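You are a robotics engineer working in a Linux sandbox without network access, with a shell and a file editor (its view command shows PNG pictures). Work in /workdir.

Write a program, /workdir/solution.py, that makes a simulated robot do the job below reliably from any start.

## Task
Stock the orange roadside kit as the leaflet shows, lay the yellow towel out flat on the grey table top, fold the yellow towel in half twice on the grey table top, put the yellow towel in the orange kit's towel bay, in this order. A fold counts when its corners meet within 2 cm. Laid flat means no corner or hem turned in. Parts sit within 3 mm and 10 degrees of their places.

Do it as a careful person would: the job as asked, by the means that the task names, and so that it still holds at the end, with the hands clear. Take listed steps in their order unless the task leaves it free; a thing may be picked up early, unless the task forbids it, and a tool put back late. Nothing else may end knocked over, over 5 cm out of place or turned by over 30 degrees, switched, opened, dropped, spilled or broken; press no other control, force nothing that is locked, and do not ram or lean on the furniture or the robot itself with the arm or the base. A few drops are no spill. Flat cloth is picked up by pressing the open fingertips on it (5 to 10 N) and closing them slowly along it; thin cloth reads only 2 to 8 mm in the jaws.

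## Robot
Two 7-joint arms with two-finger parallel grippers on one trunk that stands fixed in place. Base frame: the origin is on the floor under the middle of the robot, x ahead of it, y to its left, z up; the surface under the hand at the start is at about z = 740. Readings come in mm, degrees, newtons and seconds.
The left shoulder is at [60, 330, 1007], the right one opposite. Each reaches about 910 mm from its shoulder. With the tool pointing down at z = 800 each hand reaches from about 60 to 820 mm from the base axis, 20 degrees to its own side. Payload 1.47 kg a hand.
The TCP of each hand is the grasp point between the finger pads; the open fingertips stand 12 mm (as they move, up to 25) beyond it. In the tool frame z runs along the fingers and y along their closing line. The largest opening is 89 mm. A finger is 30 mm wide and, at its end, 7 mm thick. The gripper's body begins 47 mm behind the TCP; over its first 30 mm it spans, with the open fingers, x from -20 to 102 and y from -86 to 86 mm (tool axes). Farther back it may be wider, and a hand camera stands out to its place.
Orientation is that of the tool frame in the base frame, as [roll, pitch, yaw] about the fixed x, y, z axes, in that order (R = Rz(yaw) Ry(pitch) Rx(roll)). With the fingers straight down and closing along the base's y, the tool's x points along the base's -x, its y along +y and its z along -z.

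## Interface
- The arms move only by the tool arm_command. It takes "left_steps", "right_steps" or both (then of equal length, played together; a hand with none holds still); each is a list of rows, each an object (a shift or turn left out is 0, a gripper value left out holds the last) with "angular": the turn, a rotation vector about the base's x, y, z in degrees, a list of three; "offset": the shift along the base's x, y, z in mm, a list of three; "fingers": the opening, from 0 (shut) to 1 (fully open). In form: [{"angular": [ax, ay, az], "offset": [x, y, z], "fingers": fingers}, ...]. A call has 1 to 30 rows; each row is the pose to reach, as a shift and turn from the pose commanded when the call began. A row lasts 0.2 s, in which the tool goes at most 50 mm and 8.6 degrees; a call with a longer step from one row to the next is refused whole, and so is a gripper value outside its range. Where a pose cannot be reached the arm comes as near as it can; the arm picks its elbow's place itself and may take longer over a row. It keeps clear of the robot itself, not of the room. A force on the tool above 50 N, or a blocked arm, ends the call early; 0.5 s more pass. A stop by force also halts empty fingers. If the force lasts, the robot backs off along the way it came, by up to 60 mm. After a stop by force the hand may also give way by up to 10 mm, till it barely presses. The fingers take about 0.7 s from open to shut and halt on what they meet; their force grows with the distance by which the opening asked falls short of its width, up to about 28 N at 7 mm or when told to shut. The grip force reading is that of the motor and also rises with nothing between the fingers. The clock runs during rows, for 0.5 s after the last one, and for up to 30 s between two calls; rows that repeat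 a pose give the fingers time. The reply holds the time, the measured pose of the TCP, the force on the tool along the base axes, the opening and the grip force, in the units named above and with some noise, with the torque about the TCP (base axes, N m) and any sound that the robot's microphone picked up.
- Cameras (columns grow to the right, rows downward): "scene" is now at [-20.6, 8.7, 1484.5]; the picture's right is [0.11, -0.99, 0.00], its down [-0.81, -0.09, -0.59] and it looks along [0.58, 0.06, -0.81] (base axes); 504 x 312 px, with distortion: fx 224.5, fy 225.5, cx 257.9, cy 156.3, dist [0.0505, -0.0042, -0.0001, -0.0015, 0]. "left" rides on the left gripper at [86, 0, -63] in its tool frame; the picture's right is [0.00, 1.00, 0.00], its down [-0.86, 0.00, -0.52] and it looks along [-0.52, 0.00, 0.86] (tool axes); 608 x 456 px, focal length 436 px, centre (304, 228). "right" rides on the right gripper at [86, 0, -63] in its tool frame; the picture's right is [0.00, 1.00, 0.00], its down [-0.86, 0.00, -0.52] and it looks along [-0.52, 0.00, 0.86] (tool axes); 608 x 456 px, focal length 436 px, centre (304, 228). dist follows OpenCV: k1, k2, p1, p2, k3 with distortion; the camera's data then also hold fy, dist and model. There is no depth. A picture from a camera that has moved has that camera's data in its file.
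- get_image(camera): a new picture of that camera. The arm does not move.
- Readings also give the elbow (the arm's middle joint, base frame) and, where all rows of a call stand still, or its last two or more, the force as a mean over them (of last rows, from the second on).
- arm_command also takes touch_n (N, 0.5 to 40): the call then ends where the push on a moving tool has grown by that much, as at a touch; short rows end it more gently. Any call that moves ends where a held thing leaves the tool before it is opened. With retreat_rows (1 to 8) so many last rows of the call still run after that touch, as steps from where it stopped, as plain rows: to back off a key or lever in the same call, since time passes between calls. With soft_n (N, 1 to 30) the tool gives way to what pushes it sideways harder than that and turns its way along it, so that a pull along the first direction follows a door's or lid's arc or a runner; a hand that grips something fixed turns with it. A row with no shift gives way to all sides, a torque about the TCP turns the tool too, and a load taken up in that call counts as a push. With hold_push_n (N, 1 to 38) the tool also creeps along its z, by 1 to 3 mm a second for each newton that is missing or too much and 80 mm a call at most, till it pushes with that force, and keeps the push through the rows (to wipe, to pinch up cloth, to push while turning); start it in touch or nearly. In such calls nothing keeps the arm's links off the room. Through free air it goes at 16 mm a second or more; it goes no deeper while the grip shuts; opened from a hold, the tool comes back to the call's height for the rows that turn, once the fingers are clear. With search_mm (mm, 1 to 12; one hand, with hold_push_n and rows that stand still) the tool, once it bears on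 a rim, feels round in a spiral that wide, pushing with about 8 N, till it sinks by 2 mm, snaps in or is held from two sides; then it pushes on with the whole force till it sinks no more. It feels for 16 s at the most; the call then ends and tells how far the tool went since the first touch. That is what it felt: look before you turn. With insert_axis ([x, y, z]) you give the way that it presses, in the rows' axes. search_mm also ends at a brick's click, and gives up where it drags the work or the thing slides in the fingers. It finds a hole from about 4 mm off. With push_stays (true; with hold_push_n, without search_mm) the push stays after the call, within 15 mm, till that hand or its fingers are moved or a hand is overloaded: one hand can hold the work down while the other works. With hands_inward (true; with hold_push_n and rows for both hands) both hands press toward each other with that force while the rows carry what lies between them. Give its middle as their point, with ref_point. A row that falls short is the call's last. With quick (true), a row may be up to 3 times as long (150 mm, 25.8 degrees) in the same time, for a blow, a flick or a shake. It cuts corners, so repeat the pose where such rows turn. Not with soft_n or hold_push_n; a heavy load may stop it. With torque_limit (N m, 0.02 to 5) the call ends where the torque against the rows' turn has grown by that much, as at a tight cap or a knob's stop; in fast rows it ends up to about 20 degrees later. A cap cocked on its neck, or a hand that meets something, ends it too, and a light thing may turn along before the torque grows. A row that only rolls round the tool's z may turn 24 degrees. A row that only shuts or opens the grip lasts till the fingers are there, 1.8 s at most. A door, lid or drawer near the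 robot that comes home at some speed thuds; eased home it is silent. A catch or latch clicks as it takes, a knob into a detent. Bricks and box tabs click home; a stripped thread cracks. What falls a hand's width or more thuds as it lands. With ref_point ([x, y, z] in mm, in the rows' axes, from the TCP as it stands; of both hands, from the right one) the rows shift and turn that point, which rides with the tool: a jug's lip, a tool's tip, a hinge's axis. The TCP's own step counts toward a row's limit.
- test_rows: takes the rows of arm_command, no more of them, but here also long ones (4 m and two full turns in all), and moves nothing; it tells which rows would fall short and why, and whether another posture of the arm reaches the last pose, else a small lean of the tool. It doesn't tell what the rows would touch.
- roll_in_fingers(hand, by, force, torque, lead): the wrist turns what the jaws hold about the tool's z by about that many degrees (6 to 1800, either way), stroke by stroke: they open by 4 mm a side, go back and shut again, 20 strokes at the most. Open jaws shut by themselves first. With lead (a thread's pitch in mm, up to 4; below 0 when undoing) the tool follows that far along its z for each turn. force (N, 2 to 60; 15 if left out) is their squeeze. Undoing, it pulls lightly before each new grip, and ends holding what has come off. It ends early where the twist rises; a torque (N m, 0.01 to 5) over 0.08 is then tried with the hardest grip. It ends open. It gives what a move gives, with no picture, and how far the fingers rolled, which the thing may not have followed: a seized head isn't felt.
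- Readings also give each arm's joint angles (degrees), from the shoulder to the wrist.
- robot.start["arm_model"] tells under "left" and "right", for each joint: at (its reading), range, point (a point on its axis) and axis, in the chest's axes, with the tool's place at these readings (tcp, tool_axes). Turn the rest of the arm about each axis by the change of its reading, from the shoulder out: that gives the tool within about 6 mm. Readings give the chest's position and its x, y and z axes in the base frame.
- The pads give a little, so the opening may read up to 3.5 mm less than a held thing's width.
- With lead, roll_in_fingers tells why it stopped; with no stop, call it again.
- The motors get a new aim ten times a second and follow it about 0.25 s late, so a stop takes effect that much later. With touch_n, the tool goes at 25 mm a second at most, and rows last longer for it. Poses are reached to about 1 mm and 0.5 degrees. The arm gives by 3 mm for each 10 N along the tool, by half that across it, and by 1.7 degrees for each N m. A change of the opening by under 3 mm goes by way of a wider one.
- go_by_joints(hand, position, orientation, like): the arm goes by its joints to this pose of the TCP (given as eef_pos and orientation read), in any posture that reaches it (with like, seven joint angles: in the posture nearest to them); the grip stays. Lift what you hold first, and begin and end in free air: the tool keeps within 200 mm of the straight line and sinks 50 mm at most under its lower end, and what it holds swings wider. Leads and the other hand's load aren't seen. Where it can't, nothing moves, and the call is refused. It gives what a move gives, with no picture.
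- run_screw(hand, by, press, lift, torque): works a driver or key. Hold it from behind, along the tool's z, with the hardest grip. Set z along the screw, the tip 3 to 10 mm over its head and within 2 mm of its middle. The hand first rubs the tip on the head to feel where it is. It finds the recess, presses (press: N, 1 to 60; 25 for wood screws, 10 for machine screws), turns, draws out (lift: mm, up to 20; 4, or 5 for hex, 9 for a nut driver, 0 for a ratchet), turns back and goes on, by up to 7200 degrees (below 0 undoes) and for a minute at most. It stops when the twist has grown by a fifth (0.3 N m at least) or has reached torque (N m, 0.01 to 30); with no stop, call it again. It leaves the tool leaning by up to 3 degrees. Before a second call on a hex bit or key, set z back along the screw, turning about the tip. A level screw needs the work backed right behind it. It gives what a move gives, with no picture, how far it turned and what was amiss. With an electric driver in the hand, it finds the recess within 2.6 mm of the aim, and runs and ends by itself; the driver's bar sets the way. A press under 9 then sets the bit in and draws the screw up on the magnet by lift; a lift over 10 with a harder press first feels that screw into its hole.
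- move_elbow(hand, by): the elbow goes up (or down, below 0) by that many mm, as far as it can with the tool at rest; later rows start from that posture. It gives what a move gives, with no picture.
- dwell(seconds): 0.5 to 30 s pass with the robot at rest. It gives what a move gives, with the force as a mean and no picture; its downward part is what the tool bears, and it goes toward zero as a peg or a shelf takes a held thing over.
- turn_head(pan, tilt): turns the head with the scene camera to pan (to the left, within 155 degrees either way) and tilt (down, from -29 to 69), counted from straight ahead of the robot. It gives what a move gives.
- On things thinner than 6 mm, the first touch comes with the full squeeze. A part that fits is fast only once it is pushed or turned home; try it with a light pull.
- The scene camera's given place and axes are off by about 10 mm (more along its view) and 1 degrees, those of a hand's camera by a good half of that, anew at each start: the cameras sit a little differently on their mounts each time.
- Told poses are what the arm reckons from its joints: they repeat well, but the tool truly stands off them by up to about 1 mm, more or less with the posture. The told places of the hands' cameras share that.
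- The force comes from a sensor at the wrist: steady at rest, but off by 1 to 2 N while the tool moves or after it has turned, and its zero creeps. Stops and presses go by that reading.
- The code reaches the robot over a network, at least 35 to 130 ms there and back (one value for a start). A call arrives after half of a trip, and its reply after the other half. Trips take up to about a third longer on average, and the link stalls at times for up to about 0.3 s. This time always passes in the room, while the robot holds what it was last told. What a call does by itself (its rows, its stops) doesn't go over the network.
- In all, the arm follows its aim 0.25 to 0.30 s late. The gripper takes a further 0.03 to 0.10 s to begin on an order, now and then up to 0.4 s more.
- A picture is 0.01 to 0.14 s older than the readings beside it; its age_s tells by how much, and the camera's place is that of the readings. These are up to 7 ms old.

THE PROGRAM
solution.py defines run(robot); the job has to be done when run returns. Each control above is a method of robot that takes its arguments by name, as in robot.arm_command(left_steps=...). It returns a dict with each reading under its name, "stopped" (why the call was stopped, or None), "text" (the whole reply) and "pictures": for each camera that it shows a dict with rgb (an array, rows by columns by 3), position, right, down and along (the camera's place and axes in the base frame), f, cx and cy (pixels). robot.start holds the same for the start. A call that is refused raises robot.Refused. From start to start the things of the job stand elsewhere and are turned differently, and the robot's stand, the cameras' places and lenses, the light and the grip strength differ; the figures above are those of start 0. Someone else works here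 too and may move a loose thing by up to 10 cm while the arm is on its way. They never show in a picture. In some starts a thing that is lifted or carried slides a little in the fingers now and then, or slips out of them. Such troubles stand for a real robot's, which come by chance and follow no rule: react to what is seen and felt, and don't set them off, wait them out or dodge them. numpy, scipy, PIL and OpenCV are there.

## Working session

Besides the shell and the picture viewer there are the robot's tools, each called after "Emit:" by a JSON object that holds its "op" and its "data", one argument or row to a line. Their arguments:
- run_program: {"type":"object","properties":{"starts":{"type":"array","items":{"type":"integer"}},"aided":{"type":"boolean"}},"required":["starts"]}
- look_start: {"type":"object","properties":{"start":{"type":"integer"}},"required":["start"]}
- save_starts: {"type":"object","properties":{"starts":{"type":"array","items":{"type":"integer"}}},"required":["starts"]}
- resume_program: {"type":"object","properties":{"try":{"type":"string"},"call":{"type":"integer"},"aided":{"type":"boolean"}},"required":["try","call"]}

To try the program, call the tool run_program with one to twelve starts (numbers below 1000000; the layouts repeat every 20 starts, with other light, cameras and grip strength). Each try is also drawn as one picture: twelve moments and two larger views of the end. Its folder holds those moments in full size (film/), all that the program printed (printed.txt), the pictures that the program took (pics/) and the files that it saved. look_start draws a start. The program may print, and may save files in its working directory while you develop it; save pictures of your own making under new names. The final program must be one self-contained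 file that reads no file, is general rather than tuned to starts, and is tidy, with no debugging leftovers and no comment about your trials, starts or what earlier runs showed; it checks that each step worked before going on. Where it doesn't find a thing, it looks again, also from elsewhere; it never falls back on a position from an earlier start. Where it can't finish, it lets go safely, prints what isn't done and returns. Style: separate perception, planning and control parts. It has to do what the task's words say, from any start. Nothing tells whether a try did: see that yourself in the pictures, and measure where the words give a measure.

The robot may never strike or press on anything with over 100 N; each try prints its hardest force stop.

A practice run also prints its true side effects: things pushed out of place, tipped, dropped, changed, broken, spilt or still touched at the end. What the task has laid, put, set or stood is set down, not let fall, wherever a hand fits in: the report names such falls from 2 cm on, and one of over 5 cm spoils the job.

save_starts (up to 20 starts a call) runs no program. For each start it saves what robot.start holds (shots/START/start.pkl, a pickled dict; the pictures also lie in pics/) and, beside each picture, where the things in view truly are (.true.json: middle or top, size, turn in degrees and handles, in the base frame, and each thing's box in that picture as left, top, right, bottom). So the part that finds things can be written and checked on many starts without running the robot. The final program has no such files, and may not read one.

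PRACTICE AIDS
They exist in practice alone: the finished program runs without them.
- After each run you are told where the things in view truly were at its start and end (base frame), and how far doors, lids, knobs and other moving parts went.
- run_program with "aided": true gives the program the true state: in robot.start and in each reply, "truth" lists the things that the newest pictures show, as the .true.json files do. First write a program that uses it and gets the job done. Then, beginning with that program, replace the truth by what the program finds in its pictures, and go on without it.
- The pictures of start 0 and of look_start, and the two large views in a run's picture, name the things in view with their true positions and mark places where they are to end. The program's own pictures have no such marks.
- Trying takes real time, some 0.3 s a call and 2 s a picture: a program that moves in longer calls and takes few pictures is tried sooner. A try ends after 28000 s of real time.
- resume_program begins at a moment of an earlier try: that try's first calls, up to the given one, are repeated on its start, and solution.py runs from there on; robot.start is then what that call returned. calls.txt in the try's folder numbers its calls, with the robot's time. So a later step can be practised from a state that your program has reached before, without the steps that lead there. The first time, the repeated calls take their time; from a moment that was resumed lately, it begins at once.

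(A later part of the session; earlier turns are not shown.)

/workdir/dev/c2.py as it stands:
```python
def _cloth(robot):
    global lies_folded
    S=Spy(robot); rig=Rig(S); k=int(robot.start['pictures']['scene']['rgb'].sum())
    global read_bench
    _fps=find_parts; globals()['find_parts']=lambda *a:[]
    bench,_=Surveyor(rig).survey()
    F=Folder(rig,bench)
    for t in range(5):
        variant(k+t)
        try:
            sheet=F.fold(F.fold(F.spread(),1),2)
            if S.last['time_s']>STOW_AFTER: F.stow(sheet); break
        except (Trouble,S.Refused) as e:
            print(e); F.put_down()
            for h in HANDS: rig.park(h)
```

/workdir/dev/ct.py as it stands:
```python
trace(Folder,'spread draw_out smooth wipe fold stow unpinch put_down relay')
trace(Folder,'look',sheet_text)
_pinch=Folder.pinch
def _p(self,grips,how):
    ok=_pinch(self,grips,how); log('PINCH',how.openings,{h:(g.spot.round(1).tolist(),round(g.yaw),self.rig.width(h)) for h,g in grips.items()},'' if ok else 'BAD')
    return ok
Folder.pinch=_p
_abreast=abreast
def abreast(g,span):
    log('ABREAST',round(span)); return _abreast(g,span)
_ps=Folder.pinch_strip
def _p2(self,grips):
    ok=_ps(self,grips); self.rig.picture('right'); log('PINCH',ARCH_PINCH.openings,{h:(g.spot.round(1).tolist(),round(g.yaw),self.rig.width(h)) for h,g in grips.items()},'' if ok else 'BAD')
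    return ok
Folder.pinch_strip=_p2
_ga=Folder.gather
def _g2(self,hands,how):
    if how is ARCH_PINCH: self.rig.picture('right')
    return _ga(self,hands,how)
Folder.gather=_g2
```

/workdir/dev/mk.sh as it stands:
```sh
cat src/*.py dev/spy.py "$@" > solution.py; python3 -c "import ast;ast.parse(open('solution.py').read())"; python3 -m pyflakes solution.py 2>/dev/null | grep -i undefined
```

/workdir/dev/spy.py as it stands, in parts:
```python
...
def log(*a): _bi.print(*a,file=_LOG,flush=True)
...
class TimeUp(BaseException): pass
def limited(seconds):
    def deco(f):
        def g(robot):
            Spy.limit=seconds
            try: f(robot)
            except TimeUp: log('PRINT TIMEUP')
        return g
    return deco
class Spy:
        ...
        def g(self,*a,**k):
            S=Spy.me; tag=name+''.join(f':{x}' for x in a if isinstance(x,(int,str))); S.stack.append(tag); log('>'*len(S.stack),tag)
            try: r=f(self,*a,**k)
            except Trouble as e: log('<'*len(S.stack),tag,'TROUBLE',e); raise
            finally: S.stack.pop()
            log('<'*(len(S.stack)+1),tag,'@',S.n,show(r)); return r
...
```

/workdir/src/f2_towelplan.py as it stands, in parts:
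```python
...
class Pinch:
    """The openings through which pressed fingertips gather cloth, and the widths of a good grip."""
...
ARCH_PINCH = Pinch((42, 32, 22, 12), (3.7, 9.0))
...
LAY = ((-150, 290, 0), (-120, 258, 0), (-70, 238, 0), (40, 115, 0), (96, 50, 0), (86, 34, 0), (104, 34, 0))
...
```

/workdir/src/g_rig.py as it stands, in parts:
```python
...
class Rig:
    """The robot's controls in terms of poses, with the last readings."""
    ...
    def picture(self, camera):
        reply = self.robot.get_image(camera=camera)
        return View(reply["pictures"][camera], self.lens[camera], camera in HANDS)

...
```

View /tmp/m.png

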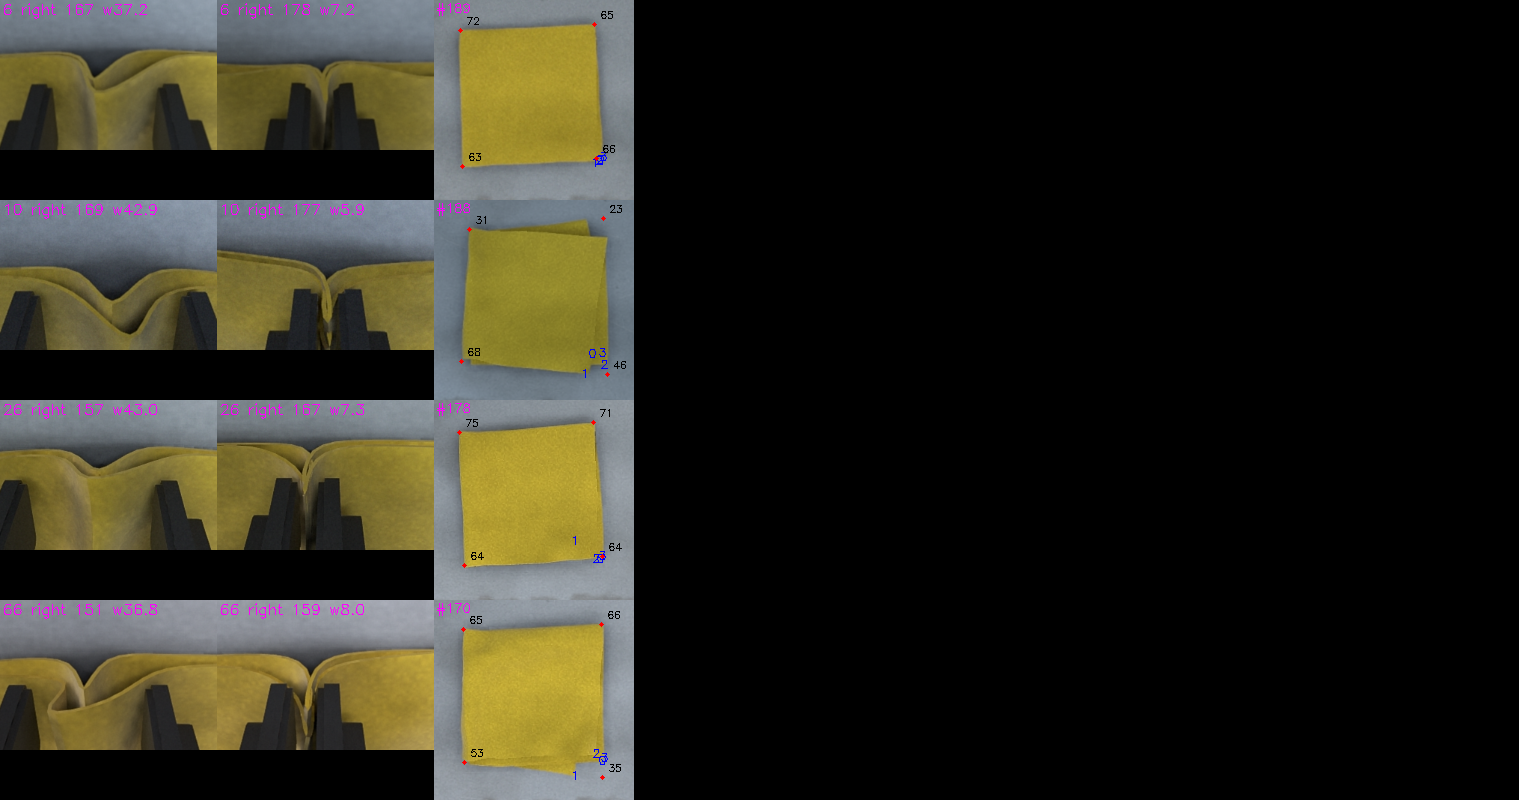

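```bash
cd /workdir && cat dev/lib.py dev/spy.py dev/f2.py dev/tk.py
```

```text
import glob,pickle,sys
exec('\n'.join(open(f).read() for f in sorted(glob.glob('/workdir/src/*.py'))))
np.set_printoptions(precision=1,suppress=True,linewidth=200)
CAL=pickle.load(open('/workdir/dev/cal004.pkl','rb'))
S4=[3,5,7,10,11,12,13,15,17,18]
def data(s): return pickle.load(open(f'/workdir/runs/004_start{s}/data.pkl','rb'))
import functools
data=functools.cache(data)
@functools.cache
def _grey(run,cam): return Lens({'rgb':cv2.imread(f'/workdir/runs/{run}/pics/000_{cam}.png')[...,::-1]}).grey
class L_:
    def __init__(s,grey,error): s.grey=np.float32(grey); s.error=np.array(error,float)
def view(s,d): return View(d['pic'],L_(_grey(f'004_start{s}',d['hand']),CAL.get((s,d['hand']),np.zeros(6))),d['hand']!='scene')
def up(im): return np.ascontiguousarray(np.swapaxes(im,0,1)[::-1,::-1])
def sheet(ims,cols,name='/tmp/m.png'):
    h=max(i.shape[0] for i in ims); w=max(i.shape[1] for i in ims); out=np.zeros((h*-(-len(ims)//cols),w*cols,3),np.uint8)
    for k,i in enumerate(ims): out[k//cols*h:k//cols*h+i.shape[0],k%cols*w:k%cols*w+i.shape[1]]=i if i.ndim==3 else i[...,None]
    cv2.imwrite(name,out[...,::-1])
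def shots(run):
    f=open(f'/workdir/runs/{run}/shots.pkl','rb'); out=[]
    while True:
        try: out.append(dict(pickle.load(f),run=run))
        except Exception: return out
def sview(d): return View(d['pic'],L_(d['grey'] if 'grey' in d else _grey(d['run'],d['cam']),d['lens']),d['cam']!='scene')
def sthing(d,n): return next((t for t in d['truth'] or [] if t['name'].endswith(n)),None)
def towel_tile(d,label='',half=230,step=1.7):
    v=sview(d); t=sthing(d,'towel'); sh=find_towel(v); c=t['centre'] if t else sh.box.centre if sh else v.on_plane(v.centre,742)
    p=Plan(c,half,742,step); im=up(p.sample(v,v.rgb)); n=im.shape[0]-1; Q=lambda xy:np.int32(n-p.to_cells(xy)[::-1]).tolist()
    for i,k in enumerate(t['own_corners'] if t else []): q=Q(v.on_plane(v.project(k),742)); cv2.putText(im,str(i),(q[0]-3,q[1]+4),0,0.4,(0,0,255),1)
    for k in sh.corners if sh else []:
        q=Q(k.tip); cv2.circle(im,q,2,(255,0,0),-1)
        if k.merit>0: cv2.putText(im,f'{k.merit:.0f}',(q[0]+6,q[1]-6),0,0.33,(0,0,0),1)
    cv2.putText(im,f"{label}#{d['n']}",(2,12),0,0.42,(255,0,255),1); return im
S36=[100,101,102,103,104,105,107,108,111,112,113,115]
@functools.lru_cache(2)
def run36(s):
    "dict tag -> list of (View, shot); parts under ('part',i); plus truth"
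    D=shots(f'036_start{s}'); L={d['cam']:d['lens'] for d in D}; out={}
    for d in D:
        d['lens']=L[d['cam']]; t=d['stack'][0]
        key=(t,d['cam']) if isinstance(t,str) else ('part',t[1]['name'],tuple(t[1]['centre'])) if t[0]=='part' else t
        out.setdefault(key,[]).append(sview(d))
    return out,pickle.load(open(f'/workdir/runs/036_start{s}/known.pkl','rb'))
def known(K,n): return next((t for k,t in K.items() if k[0].endswith(n)),None)
def part_tile(v,c,p=None,shade=None,half=42,n=170):
    h=half/v.mm_per_pixel(c); u=v.project(c); g=np.dstack(np.meshgrid(*[np.linspace(-h,h,n)]*2))+u
    im=cv2.remap(v.rgb,np.float32(g),None,cv2.INTER_CUBIC) if not shade else np.uint8(255*np.nan_to_num(v.shade(shade,g,0.3),nan=.5))[...,None].repeat(3,2)
    for sh,*r in p.kind.pieces if p else []:
        H=cv2.convexHull(np.float32(v.project(p.frame.apply(ring_points(tuple(r))))))[:,0]
        for q in resample(H,count=30): cv2.circle(im,np.int32(np.rint((q-u+h)/(2*h)*(n-1))).tolist(),0,(255,0,255),-1)
    return im
def surveys(run,D=None):
    "yields (n, rough, close, wide, shots)"
    D=D or shots(run); G=[]
    for d in D:
        if d['stack']==['survey']:
            if d['cam']=='scene' and (not G or G[-1][-1]['cam']!='scene'): G.append([])
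            G[-1].append(d)
    L={d['cam']:d['lens'] for d in D}
    for g in G:
        if len(g)<21: continue
        V={h:[sview(dict(d,lens=L[h])) for d in g if d['cam']==h] for h in('left','right','scene')}
        f=lambda p,c,s:find_pattern(p,V['scene'][-1:],Box(np.array(c,float),0,s),330,36)
        rough=Bench(f(TRAY_RIM,(500,350),TRAY_SIZE),f(BOARD,(480,-260),BOARD_SIZE),f(LEAFLET,(720,50),(0,0)))
        yield g[0]['n'],rough,{h:V[h][:4] for h in HANDS},{h:V[h][4:] for h in HANDS},g
def ptext(p): return 'NONE' if not p else f"{p.name} {p.centre} t{p.tilt:.0f} h{heading(p.axis):.0f} s{p.score:.2f}"
def true_bench(s):
    import json
    T=[t for f in glob.glob(f'/workdir/shots/{s%20}/pics/*.true.json') for t in (lambda j:j if isinstance(j,list) else j.get('things',j))(json.load(open(f)))]
    if not any(t['name'].endswith('board') for t in T): T.append(dict(name='board',centre=np.array(next(t for t in T if t['name'].endswith('tray'))['centre'])-[12,610,0],yaw=-90))
    g=lambda n,size:(lambda t:Box(np.array(t['centre'][:2]),t['yaw']+90,size))(next(t for t in T if t['name'].endswith(n))); l=g('leaflet',(0,0)) if any(t['name'].endswith('leaflet') for t in T) else Box(g('tray',0).centre+[300,-300],0)
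    B=Bench(g('tray',TRAY_SIZE),g('board',BOARD_SIZE),Box(l.apply([-96.5,0]),l.yaw)); B.parts=[seated_part(h,B.tray) for h in HOLES]
    B.corners=np.array(next(t for t in T if t['name'].endswith('towel'))['own_corners']); return B

def heaps(): return {k:Sheet(o,w,[Corner(*c) for c in C],fit_box(o)) for k,(o,w,C) in sorted(pickle.load(open('/workdir/dev/heaps.pkl','rb')).items())}
import time as _time, pickle as _pickle, builtins as _bi, traceback as _tb
np.set_printoptions(precision=1,suppress=True,linewidth=200)
_LOG=open('log.txt','w')
def log(*a): _bi.print(*a,file=_LOG,flush=True)
def print(*a): log('PRINT',*a)
class TimeUp(BaseException): pass
def limited(seconds):
    def deco(f):
        def g(robot):
            Spy.limit=seconds
            try: f(robot)
            except TimeUp: log('PRINT TIMEUP')
        return g
    return deco
class Spy:
    "logs every robot call to log.txt; keeps pictures with truth in shots.pkl"
    me=None; limit=1e9
    def __init__(s,robot):
        Spy.me=s; s.r=robot; s.start=dict(robot.start); s.Refused=robot.Refused; s.n=0; s.t0=_time.time(); s.truth=robot.start.get('truth'); s.last=s.start; s.shots=open('shots.pkl','wb'); s.stack=[]; s.rig=None
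        if 'left_eef_pos' not in s.start: s.start=dict(s.dwell(seconds=0.5))
        if 'arm_model' not in s.start or len(s.start.get('pictures',()))<3:
            s.start['pictures']={c:{'rgb':np.full((9,9,3),128)} for c in('left','right','scene')}
            s.start['arm_model']={h:{'axis':[(Rotation.from_euler('xyz',s.start[h+'_orientation'],degrees=True).as_matrix()[:,2]*g).tolist()]*7} for h,g in(('left',-1),('right',1))}
    def thing(s,name): return next((t for t in s.truth or [] if t['name'].endswith(name)),None)
    def __getattr__(s,name):
        def call(**k):
            s.n+=1
            if s.last.get('time_s',0)>s.limit: raise TimeUp()
            try: r=getattr(s.r,name)(**k)
            except s.Refused as e: log('  #',s.n,name,'REFUSED',e); raise
            s.truth=r.get('truth',s.truth)
            hs=[h for h in HANDS if h+'_steps' in k or k.get('hand')==h or name=='dwell']
            if 'time_s' in r:
                s.last=r
                ex={a:v for a,v in r.items() if not a.startswith(('left_','right_','left j','right j','chest','head','truth','pict','text','time','stopped'))}
                log('  #',s.n,name[:3],r['time_s'],int(_time.time()-s.t0),*[f"{h[0]} p{r[h+'_eef_pos']} F{r[h+'_contact_force']} w{r[h+'_width']} M{r[h+'_moment']} o{r[h+'_orientation']} j{[int(x) for x in r[h+'_joint angles']]}".replace(', ',',') for h in hs],*[f'{a[:5]}={v:.1f}' for a,v in k.items() if a in('touch_n','hold_push_n','search_mm','soft_n')],('STOP '+r['stopped'][:130]) if r['stopped'] else '',ex or '')
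            else:
                t=s.thing('towel') if name=='get_image' else None
                log('  #',s.n,name,k.get('camera',r['text'][:150]),*(('TOWEL',np.int32(t['own_corners']).tolist(),t['lies_open'],t['top_z']) if t else ()))
                if name=='get_image':
                    c=k['camera']; _pickle.dump(dict(n=s.n,cam=c,pic=r['pictures'][c],truth=r.get('truth'),stack=list(s.stack),lens=s.rig.lens[c].error,grey=s.rig.lens[c].grey,read={a:v for a,v in s.last.items() if a.startswith(('left','right','time'))}),s.shots); s.shots.flush()
            return r
        return call
def trace(cls,names,show=lambda r:''):
    def wrap_(name):
        f=getattr(cls,name)
        def g(self,*a,**k):
            S=Spy.me; tag=name+''.join(f':{x}' for x in a if isinstance(x,(int,str))); S.stack.append(tag); log('>'*len(S.stack),tag)
            try: r=f(self,*a,**k)
            except Trouble as e: log('<'*len(S.stack),tag,'TROUBLE',e); raise
            finally: S.stack.pop()
            log('<'*(len(S.stack)+1),tag,'@',S.n,show(r)); return r
        setattr(cls,name,g)
    for n in names.split(): wrap_(n)
def sheet_text(s): return 'NONE' if not s else f'SHEET c{s.box.centre} yaw {s.box.yaw:.1f} size{s.box.size} share {s.share:.3f} over {s.overhang:.1f} gaps{s.gaps} whole {s.whole}'
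_init=Rig.__init__
def _rig_init(self,robot): _init(self,robot); Spy.me.rig=self
Rig.__init__=_rig_init
def save(name,img): cv2.imwrite(name+'.png',np.ascontiguousarray(img[...,::-1]))
"f2.py NNN: fold-2 outcomes"
import sys,glob,re,ast,numpy as np,itertools
for d in sorted(glob.glob(f'/workdir/runs/{sys.argv[1]}_start*'),key=lambda d:int(d.split('start')[1])):
    on=False; s=d.split('start')[1]; var=''
    for l in open(d+'/log.txt'):
        if l.startswith('VARIANT'): var=l[8:].strip()
        m=re.search(r'# (\d+) .*TOWEL (\[\[.*\]\]) (\S+) (\S+)',l)
        if m: T=np.array(ast.literal_eval(m[2])); n=m[1]
        if l.startswith('> fold:2'): on=True; t=f"{s:>3} [{var}] #{n} f1 {sorted(int(np.linalg.norm((a-b)[:2])) for a,b in itertools.combinations(T,2))[:2]}"; sh=''
        if on and l.startswith('PINCH'): t+=' w'+str([v[2] for v in ast.literal_eval(l[l.index('{'):l.rindex('}')+1]).values()])
        if on and ('leant' in l or 'STOP' in l): t+=' !'+l[-70:].strip()
        if on and 'SHEET' in l: sh=l[l.index('size'):l.index('whole')]
        if on and l.startswith('< fold:2'): on=False; print(t,'-> err',int(max(np.linalg.norm(a-b) for a,b in itertools.combinations(T,2))),(T-T.min(0)).tolist(),sh,'REJ' if 'TROUBLE' in l else '')
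"tk.py NNN: take-up per ply at each right picture of fold 2"
import sys,glob,re,ast,numpy as np
for d in sorted(glob.glob(f'/workdir/runs/{sys.argv[1]}_start*'),key=lambda d:int(d.split('start')[1])):
    on=False; t=''
    for l in open(d+'/log.txt'):
        m=re.search(r'# (\d+) get_image (\w+) TOWEL (\[\[.*\]\]) (\S+) (\S+)',l)
        if m:
            T=np.array(ast.literal_eval(m[3]))
            if on and m[2]=='right':
                t+=' |'+' '.join(f"{n}{T0[a,1]-T[a,1]:3d},{T[b,1]-T0[b,1]:3d} x{(T[a,0]+T[b,0]-T0[a,0]-T0[b,0])/2:3.0f}" for n,a,b in P)
        if l.startswith('> fold:2') or (on and 'SHEET' in l):
            on=True; T0=T; o=np.argsort(T[:,1]); R=sorted(o[:2],key=lambda i:T[i,2]); L=sorted(o[2:],key=lambda i:T[i,2])
            if (L[0]-R[0])%2==0: R=R[::-1]
            P=[('b',L[0],R[0]),('t',L[1],R[1])]
        if on and l.startswith('PINCH'): t+=' w'+str([v[2] for v in ast.literal_eval(l[l.index('{'):l.rindex('}')+1]).values()])
        if on and l.startswith('< fold:2'): break
    if t: print(f"{d.split('start')[1]:>3}",t)
```

```bash
cd /workdir && cat dev/sq.py; for s in 46 35 55 15; do echo == $s; grep -E "TOWEL|^>|^<|PRINT|PINCH" runs/054_start$s/log.txt | grep -vE "look$|unpinch|smooth" | tail -14 | cut -c1-190; done; python3 dev/sq.py 054_start46 054_start35 054_start55 -n 8 -c 8
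```

```text
"sq.py RUN.. [-n max] [-f first]: towel looks with the grips that followed"
exec(open('/workdir/dev/lib.py').read())
import re,ast
A=sys.argv[1:]; opt=lambda k,d:int(A[A.index(k)+1]) if k in A else d
N,F,C=opt('-n',6),opt('-f',0),opt('-c',6)
ims=[]
for run in [a for a in A if 'start' in a]:
    G={}; n=0; fl={}
    for l in open(f'/workdir/runs/{run}/log.txt'):
        m=re.search(r'# (\d+) get_image',l)
        if m: n=int(m[1])
        m=re.match(r'>+ (relay|draw_out|wipe|fold|stow)(\S*)',l)
        if m: fl[n]=m[1][:2]+m[2].replace('True','T').replace('False','').replace('left','').replace('right','').replace(':','')
        if l.startswith('PINCH'): G.setdefault(n,ast.literal_eval(l[l.index('{'):l.rindex('}')+1]))
    D=[d for d in shots(run) if d['stack'][-1:] and d['stack'][-1].startswith('look:left') and d['n']>=F and sthing(d,'towel') and 'survey' not in d['stack']][:N]
    for d in D:
        half,step=215,1.7
        im=towel_tile(d,run.split('start')[1]+' '+fl.get(d['n'],''),half,step); p=Plan(sthing(d,'towel')['centre'],half,742,step); k=im.shape[0]-1; Q=lambda xy:np.int32(k-p.to_cells(xy)[::-1]).tolist()
        for h,(s,yaw,w) in G.get(d['n'],{}).items():
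            s=np.array(s); cv2.line(im,Q(s+26*along(yaw+90)),Q(s-26*along(yaw+90)),(0,255,0) if h=='left' else (255,255,255),1)
        ims.append(im)
    ims+=[ims[-1]*0]*(-len(D)%C)
sheet(ims,C)
== 46
<< relay:False @ 140 
>> look:left:0:31
  # 144 get_image left TOWEL [[660, -106, 741], [674, 188, 741], [381, 178, 741], [399, -109, 745]] 0.95 756.0
<< look:left:0:31 @ 144 SHEET c[531.4  38. ] yaw 1.2 size[290.5 284.5] share 0.944 over 5.6 gaps[11.2 17.8 -2.   0.6] whole True
>>> wipe:right
<<< wipe:right @ 158 
>>> look:left:0:31
  # 163 get_image left TOWEL [[694, -100, 741], [675, 189, 741], [381, 174, 741], [405, -113, 744]] 0.98 750.0
<<< look:left:0:31 @ 163 SHEET c[537.3  38.3] yaw 3.0 size[293.4 287.9] share 0.977 over 5.8 gaps[ 8.7 -3.   2.5  1.6] whole True
< spread @ 163 
> fold:1
PINCH (50, 37, 25, 12) {'left': ([530.6, 166.1], 93, 2.9), 'right': ([544.0, -89.5], -87, 2.9)} 
>> look:left:0:31:430
PRINT TIMEUP
== 35
<< relay:True @ 146 
>> look:left:0:31
  # 150 get_image left TOWEL [[495, 64, 741], [254, 79, 766], [296, -166, 743], [406, -215, 741]] 0.69 772.0
<< look:left:0:31 @ 150 SHEET c[351.  -44.6] yaw -16.9 size[209.2 272. ] share 0.681 over 34.7 gaps[19.9  4.9 -2.1 25.1] whole True
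>> relay:False
PINCH (52, 39, 26, 13) {'left': ([458.7, 61.0], 76, 2.7), 'right': ([375.9, -183.1], -111, 3.1)} 
<< relay:False @ 172 
>> look:left:0:31
  # 176 get_image left TOWEL [[573, 110, 741], [299, 87, 769], [277, -189, 745], [574, -182, 741]] 1.0 769.0
<< look:left:0:31 @ 176 SHEET c[424.7 -39.9] yaw -0.3 size[294.5 289.1] share 0.979 over 4.2 gaps[-1.1  3.  -0.4 19.7] whole True
< spread @ 176 
> fold:1
PINCH (50, 37, 25, 12) {'left': ([425.3, 88.7], 90, 2.3), 'right': ([424.1, -168.4], -90, 3.1)} 
PRINT TIMEUP
== 55
<<< look:left:0:31 @ 154 SHEET c[370.8 -20.1] yaw 2.0 size[293.1 293.3] share 0.995 over 3.0 gaps[4.8 0.4 3.2 5.9] whole True
< spread @ 154 
> fold:1
PINCH (50, 37, 25, 12) {'left': ([366.3, 110.5], 92, 2.9), 'right': ([375.3, -150.7], -88, 2.9)} 
>> look:left:0:31:430
  # 172 get_image left TOWEL [[327, 111, 742], [326, -181, 753], [326, -187, 741], [326, 109, 741]] 0.51 753.0
<< look:left:0:31:430 @ 172 SHEET c[397.7 -38.6] yaw 0.0 size[146.5 297.8] share 0.504 over 2.5 gaps[3.4 1.5 1.8 3.8] whole True
< fold:1 @ 172 
> fold:2
  # 187 get_image right TOWEL [[353, 104, 742], [348, -171, 753], [348, -177, 741], [351, 103, 741]] 0.47 770.0
  # 199 get_image right TOWEL [[340, 89, 742], [327, -140, 751], [326, -145, 741], [338, 88, 741]] 0.43 775.0
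PINCH (43, 33, 23, 13) {'left': ([469.4, -38.5], 0, 3.1), 'right': ([344.4, -38.6], 180, 5.5)} 
>> look:left:0:31:430
PRINT TIMEUP
== 15
<< look:left:0:31 @ 143 SHEET c[376.7 -40.2] yaw -1.5 size[295.3 292.2] share 0.998 over 3.8 gaps[2.9 0.9 2.7 3.5] whole True
< spread @ 143 
> fold:1
PINCH (50, 37, 25, 12) {'left': ([380.1, 89.8], 89, 3.2), 'right': ([373.4, -170.3], -91, 3.2)} 
>> look:left:0:31:430
  # 162 get_image left TOWEL [[326, 115, 743], [324, -182, 742], [325, -186, 741], [325, 111, 741]] 0.53 746.0
<< look:left:0:31:430 @ 162 SHEET c[396.9 -35.8] yaw 0.7 size[146.7 297.3] share 0.506 over 2.0 gaps[2.  1.9 1.8 4. ] whole True
< fold:1 @ 162 
> fold:2
  # 177 get_image right TOWEL [[351, 106, 742], [348, -171, 742], [350, -175, 741], [349, 104, 741]] 0.48 771.0
  # 185 get_image right TOWEL [[340, 94, 742], [342, -164, 742], [343, -167, 741], [339, 93, 741]] 0.46 773.0
PINCH (37, 28, 20, 12) {'left': ([468.5, -34.9], 1, 4.3), 'right': ([343.5, -36.5], 181, 6.9)} 
>> look:left:0:31:430
PRINT TIMEUP
```

View /tmp/m.png

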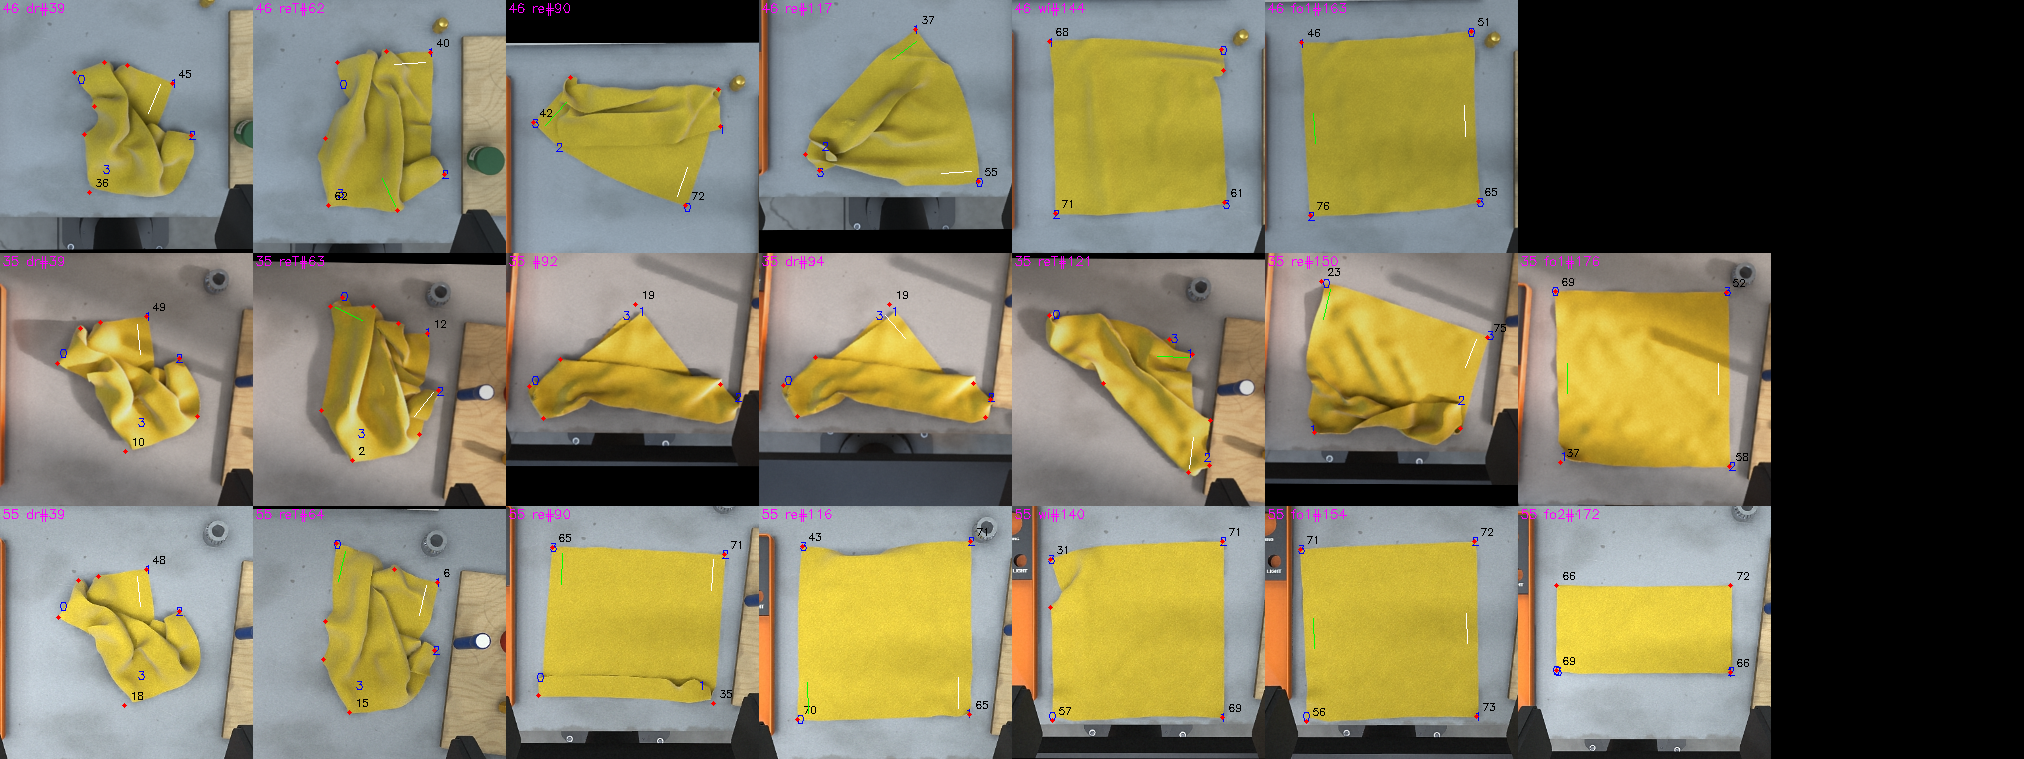

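```bash
cd /workdir && cat src/e_reach.py src/f0_bench.py; sed -n 1,50p src/d2_bench.py
```

```text
# =============================================================================
# Planning: reach
# =============================================================================

FULL_OPENING, FINGER_WIDTH = 89.0, 30.0
SIDE = {"left": 1.0, "right": -1.0}
OTHER = {"left": "right", "right": "left"}
SHOULDER = {hand: np.array([60.0, 330.0 * side, 1007.0]) for hand, side in SIDE.items()}
UPPER_ARM, FOREARM, FOREARM_DROOP = 297.7, 351.2, 12.75
WRIST_BEHIND, WRIST_ASIDE = 247.0, 76.0
CAMERA_PLACE = np.array([86.0, 0.0, -63.0])
CAMERA_SIGHT = unit([-0.517, 0.0, 0.856])


def tip_length(opening):
    """How far the fingertips stand beyond the TCP."""
    return float(np.interp(opening, (0, 34, 52, 70, 85, 89), (25.6, 25.0, 23.0, 19.2, 13.7, 12.0)))


def azimuth(hand, p):
    return heading(np.asarray(p)[:2] - SHOULDER[hand][:2])


@dataclass
class Posture:
    """An elbow-up arm: how much farther it could stretch, and how far its wrist is bent and rolled."""
    elbow: np.ndarray
    wrist: np.ndarray
    slack: float
    bend: float
    roll: float

    @property
    def span(self):
        return UPPER_ARM + FOREARM - self.slack


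def posture(hand, pose):
    shoulder, pointing = SHOULDER[hand], pose.R[:, 2]
    flange = pose.p - WRIST_BEHIND * pointing
    outward = at_height(along(azimuth(hand, flange)), 0)
    aside = natural = unit(np.cross(pointing, np.cross(UP, outward)))
    for _ in range(4):
        wrist = flange - WRIST_ASIDE * aside
        span = norm(wrist - shoulder)
        cosine = (span ** 2 + FOREARM ** 2 - UPPER_ARM ** 2) / (2 * span * FOREARM)
        slope = math.degrees(math.asin((wrist - shoulder)[2] / span) - math.acos(np.clip(cosine, -1, 1)))
        outward = at_height(along(azimuth(hand, wrist)), 0)
        forearm = along(slope - FOREARM_DROOP) @ [outward, UP]
        sideways = forearm - pointing * (forearm @ pointing)
        way = 1.0 if sideways @ natural > -0.3 * norm(sideways) else -1.0
        aside = unit(way * sideways + 0.1 * natural)
    elbow = wrist - FOREARM * (along(slope) @ [outward, UP])
    return Posture(elbow, wrist, UPPER_ARM + FOREARM - span, way * angle_between(forearm, pointing),
                   heading(aside @ pose.R))


def easy_joints(hand, pose):
    """Rough joint angles of the elbow-up posture for a pose."""
    arm = posture(hand, pose)
    swing = azimuth(hand, arm.wrist)
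    upper = arm.elbow - SHOULDER[hand]
    lean = math.degrees(math.atan2(upper[:2] @ along(swing), upper[2]))
    return [-SIDE[hand] * swing, lean - 10, 0.0, angle_between(upper, arm.wrist - arm.elbow) + 23, 0.0,
            arm.bend, SIDE[hand] * wrap(tool_yaw(pose.R) - swing)]


def leaned(hand, pose, slack=25.0):
    """The pose with the fingers swung outward just as far as the arm's length asks."""
    axis = np.cross(at_height(along(azimuth(hand, pose.p)), 0), UP)
    for lean in range(0, 65, 4):
        trial = Pose(pose.p, turn(axis * lean) @ pose.R)
        if posture(hand, trial).slack > slack:
            break
    return trial


def viewing(point, yaw, tilt, distance):
    """The tool pose whose camera has the point in the middle of its picture."""
    axes = tool_axes(yaw, tilt)
    return Pose(np.asarray(point, float) - axes @ (CAMERA_SIGHT * distance + CAMERA_PLACE), axes)


def wrist_roll(hand, xy, yaw):
    return wrap(yaw - azimuth(hand, xy))


def footprint(xy, yaw):
    """The outline of a hand with its camera, seen from above."""
    return np.float32(Box(xy, yaw).apply([(-62, -88), (60, -88), (125, -45), (125, 45), (60, 88), (-62, 88)]))


# =============================================================================
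# Planning: room for the hands
# =============================================================================

TRUNK_FRONT = 128.0


def hand_boxes(opening):
    """The hand as boxes in the tool frame, each by its lowest and its highest corner."""
    tip, half = tip_length(opening), opening / 2
    finger = [((-15, half, tip - 18), (15, half + 7, tip)), ((-15, half, tip - 42), (15, half + 15, tip - 18)),
              ((-18, half, -47), (18, half + 28, tip - 42))]
    mirrored = [((x0, -y1, z0), (x1, -y0, z1)) for (x0, y0, z0), (x1, y1, z1) in finger]
    links = 57 + opening / 3
    body = [((-20, -links, -92), (20, links, tip - 62)), ((-66, -57, -170), (55, 57, -77)),
            ((55, -22, -77), (102, 22, -47)), ((55, -22, -108), (120, 22, -60)), ((-55, -55, -310), (55, 55, -170))]
    return np.array(finger + mirrored + body, float)


def corners_of(boxes):
    return np.vstack([boxes[:, ends, [0, 1, 2]] for ends in itertools.product((0, 1), repeat=3)])


def within_reach(hand, pose, roll=152.0):
    arm = posture(hand, pose)
    return (arm.slack > 10 and arm.span > 118 and 15 < arm.bend < 150 and abs(arm.roll) < roll
            and pose.apply(corners_of(hand_boxes(FULL_OPENING)))[:, 0].min() > TRUNK_FRONT
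            and SIDE[hand] * pose.p[1] > -270)


def way_between(hand, start, goal):
    """Poses along a straight move, with the wrist rolling the way round that it will take."""
    rolls = [wrist_roll(hand, pose.p, tool_yaw(pose.R)) + azimuth(hand, pose.p) for pose in (start, goal)]
    yaw = rolls[1] - rolls[0]
    lean = rotvec_of(turn(-UP * yaw) @ goal.R @ start.R.T)
    count = int(max(norm(goal.p - start.p) / 20, abs(yaw) / 12, 1))
    return [Pose(start.p + (goal.p - start.p) * t, turn(UP * yaw * t) @ turn(lean * t) @ start.R)
            for t in np.linspace(0, 1, count + 1)]


def headroom(pose, boxes, bench):
    """How high boxes that ride with the tool are above the floor."""
    corners = pose.apply(corners_of(boxes))
    return float((corners[:, 2] - bench.floor(corners)).min())


def clearance(pose, boxes, obstacles):
    """How far boxes that ride with the tool are from the nearest obstacle."""
    points = pose.local(obstacles)
    points = points[((points > boxes[:, 0].min(axis=0) - 30) & (points < boxes[:, 1].max(axis=0) + 30)).all(axis=1), None]
    gaps = np.maximum(np.maximum(boxes[:, 0] - points, points - boxes[:, 1]), 0)
    return math.sqrt((gaps ** 2).sum(axis=2).min(initial=900))


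def route(bench, hand, start, goal, boxes, obstacles):
    """Poses from above one pose to above another, as low as the things on the way allow."""
    poses = way_between(hand, start, goal)
    heights = np.array([next((z for z in pose.p[2] + np.arange(0, 320, 8) if headroom(pose.raised(z), boxes, bench) > 14
                              and clearance(pose.raised(z), boxes, obstacles) > 14), pose.p[2] + 320) for pose in poses])
    steps = np.abs(np.subtract.outer(*[np.arange(len(poses))] * 2))
    heights = (heights - 14 * np.maximum(steps - 1, 0)).max(axis=1)
    return [leaned(hand, pose.raised(z), 5) for pose, z in zip(poses, heights)]


# =============================================================================
# Perception: the whole table
# =============================================================================

HEAP_HEIGHT = 56.0


@dataclass
class Bench:
    """What stands where on the table."""
    tray: Box
    board: Box
    leaflet: Box
    towel: Sheet = None
    parts: list = field(default_factory=list)

    @property
    def bay(self):
        return Box(self.tray.apply(BAY_MIDDLE), self.tray.yaw, BAY_SIZE)

    @property
    def front(self):
        """How near to the robot things may lie."""
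        return self.tray.corners[:, 0].min() - 25

    @property
    def middle(self):
        """The middle of the free table between the tray and the board, with room for the hands before the leaflet."""
        back = self.leaflet.apply([(0, -170), (0, 170)])[:, 0].min()
        return np.array([np.clip(back - 205, *self.tray.centre[0] + np.array([-50, -20])),
                         (self.tray.corners[:, 1].min() + self.board.corners[:, 1].max()) / 2])

    def floor(self, points):
        height = np.full(np.shape(points)[:-1], TABLE_Z)
        inner = replace(self.tray, size=TRAY_SIZE - 14)
        for box, z in ((self.board, BOARD_Z), (self.tray, RIM_Z), (inner, FOAM_Z), (self.bay, BAY_Z)):
            height = np.where((np.abs(box.local(points)) < box.size / 2 + 1).all(axis=-1), z, height)
        return height

    def open_places(self):
        """Everywhere that a loose part can lie in plain view."""
        places = grid_over(Box(self.middle + [90, -20], 0, np.array([640.0, 1160.0])), 5)
        ahead, aside = self.leaflet.local(places).T
        places = places[(ahead < -8) | (np.abs(aside) > LEAFLET_SIZE[1] / 2 + 8)]
        places = places[places[:, 0] > self.front - 35]
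        for part in self.parts:
            places = places[np.linalg.norm(places - part.centre[:2], axis=1) > part.kind.radius + 8]
        return places[[outside_by(self.towel.outline, place) > 6 for place in places]] if self.towel else places
```

```bash
cd /workdir
cat > dev/wp.py <<'E'
_mv=Rig.move
def _mv2(self,goals,**o):
    if Spy.me.stack==['fold:2'] and len(goals)==2 and isinstance(goals['left'],list):
        n=len(goals['left'])
        if o.get('speed',0)>49: return _mv(self,goals,**o)
        for k in range(n):
            _mv(self,{h:g[k] for h,g in goals.items()},**o); log('WP',self.aim['right'].p); self.picture('right')
        return
    return _mv(self,goals,**o)
Rig.move=_mv2
E
cat > /tmp/e.py <<'E'
STOW_AFTER=999
ARCHING_DRAW=13; ARCH_PINCH=Pinch((39,30,21,12),ARCH_PINCH.widths)
def variant(k):
    global SECOND_FOLD
    SECOND_FOLD=[((-240, 155, 0), (-227, 132, 0), (-160, 118, 10), (-95, 90, 30), (-48, 55, 42), (0, 32, 42)),
      ((-240, 180, 0), (-225, 150, 0), (-150, 122, 12), (-95, 90, 30), (-48, 55, 42), (0, 32, 42))][k%3>0]; log('VARIANT',SECOND_FOLD[0][1])
run=limited(385)(_cloth)
E
sh dev/mk.sh dev/ct.py dev/c2.py dev/wp.py /tmp/e.py
```

```text
(no output)
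```

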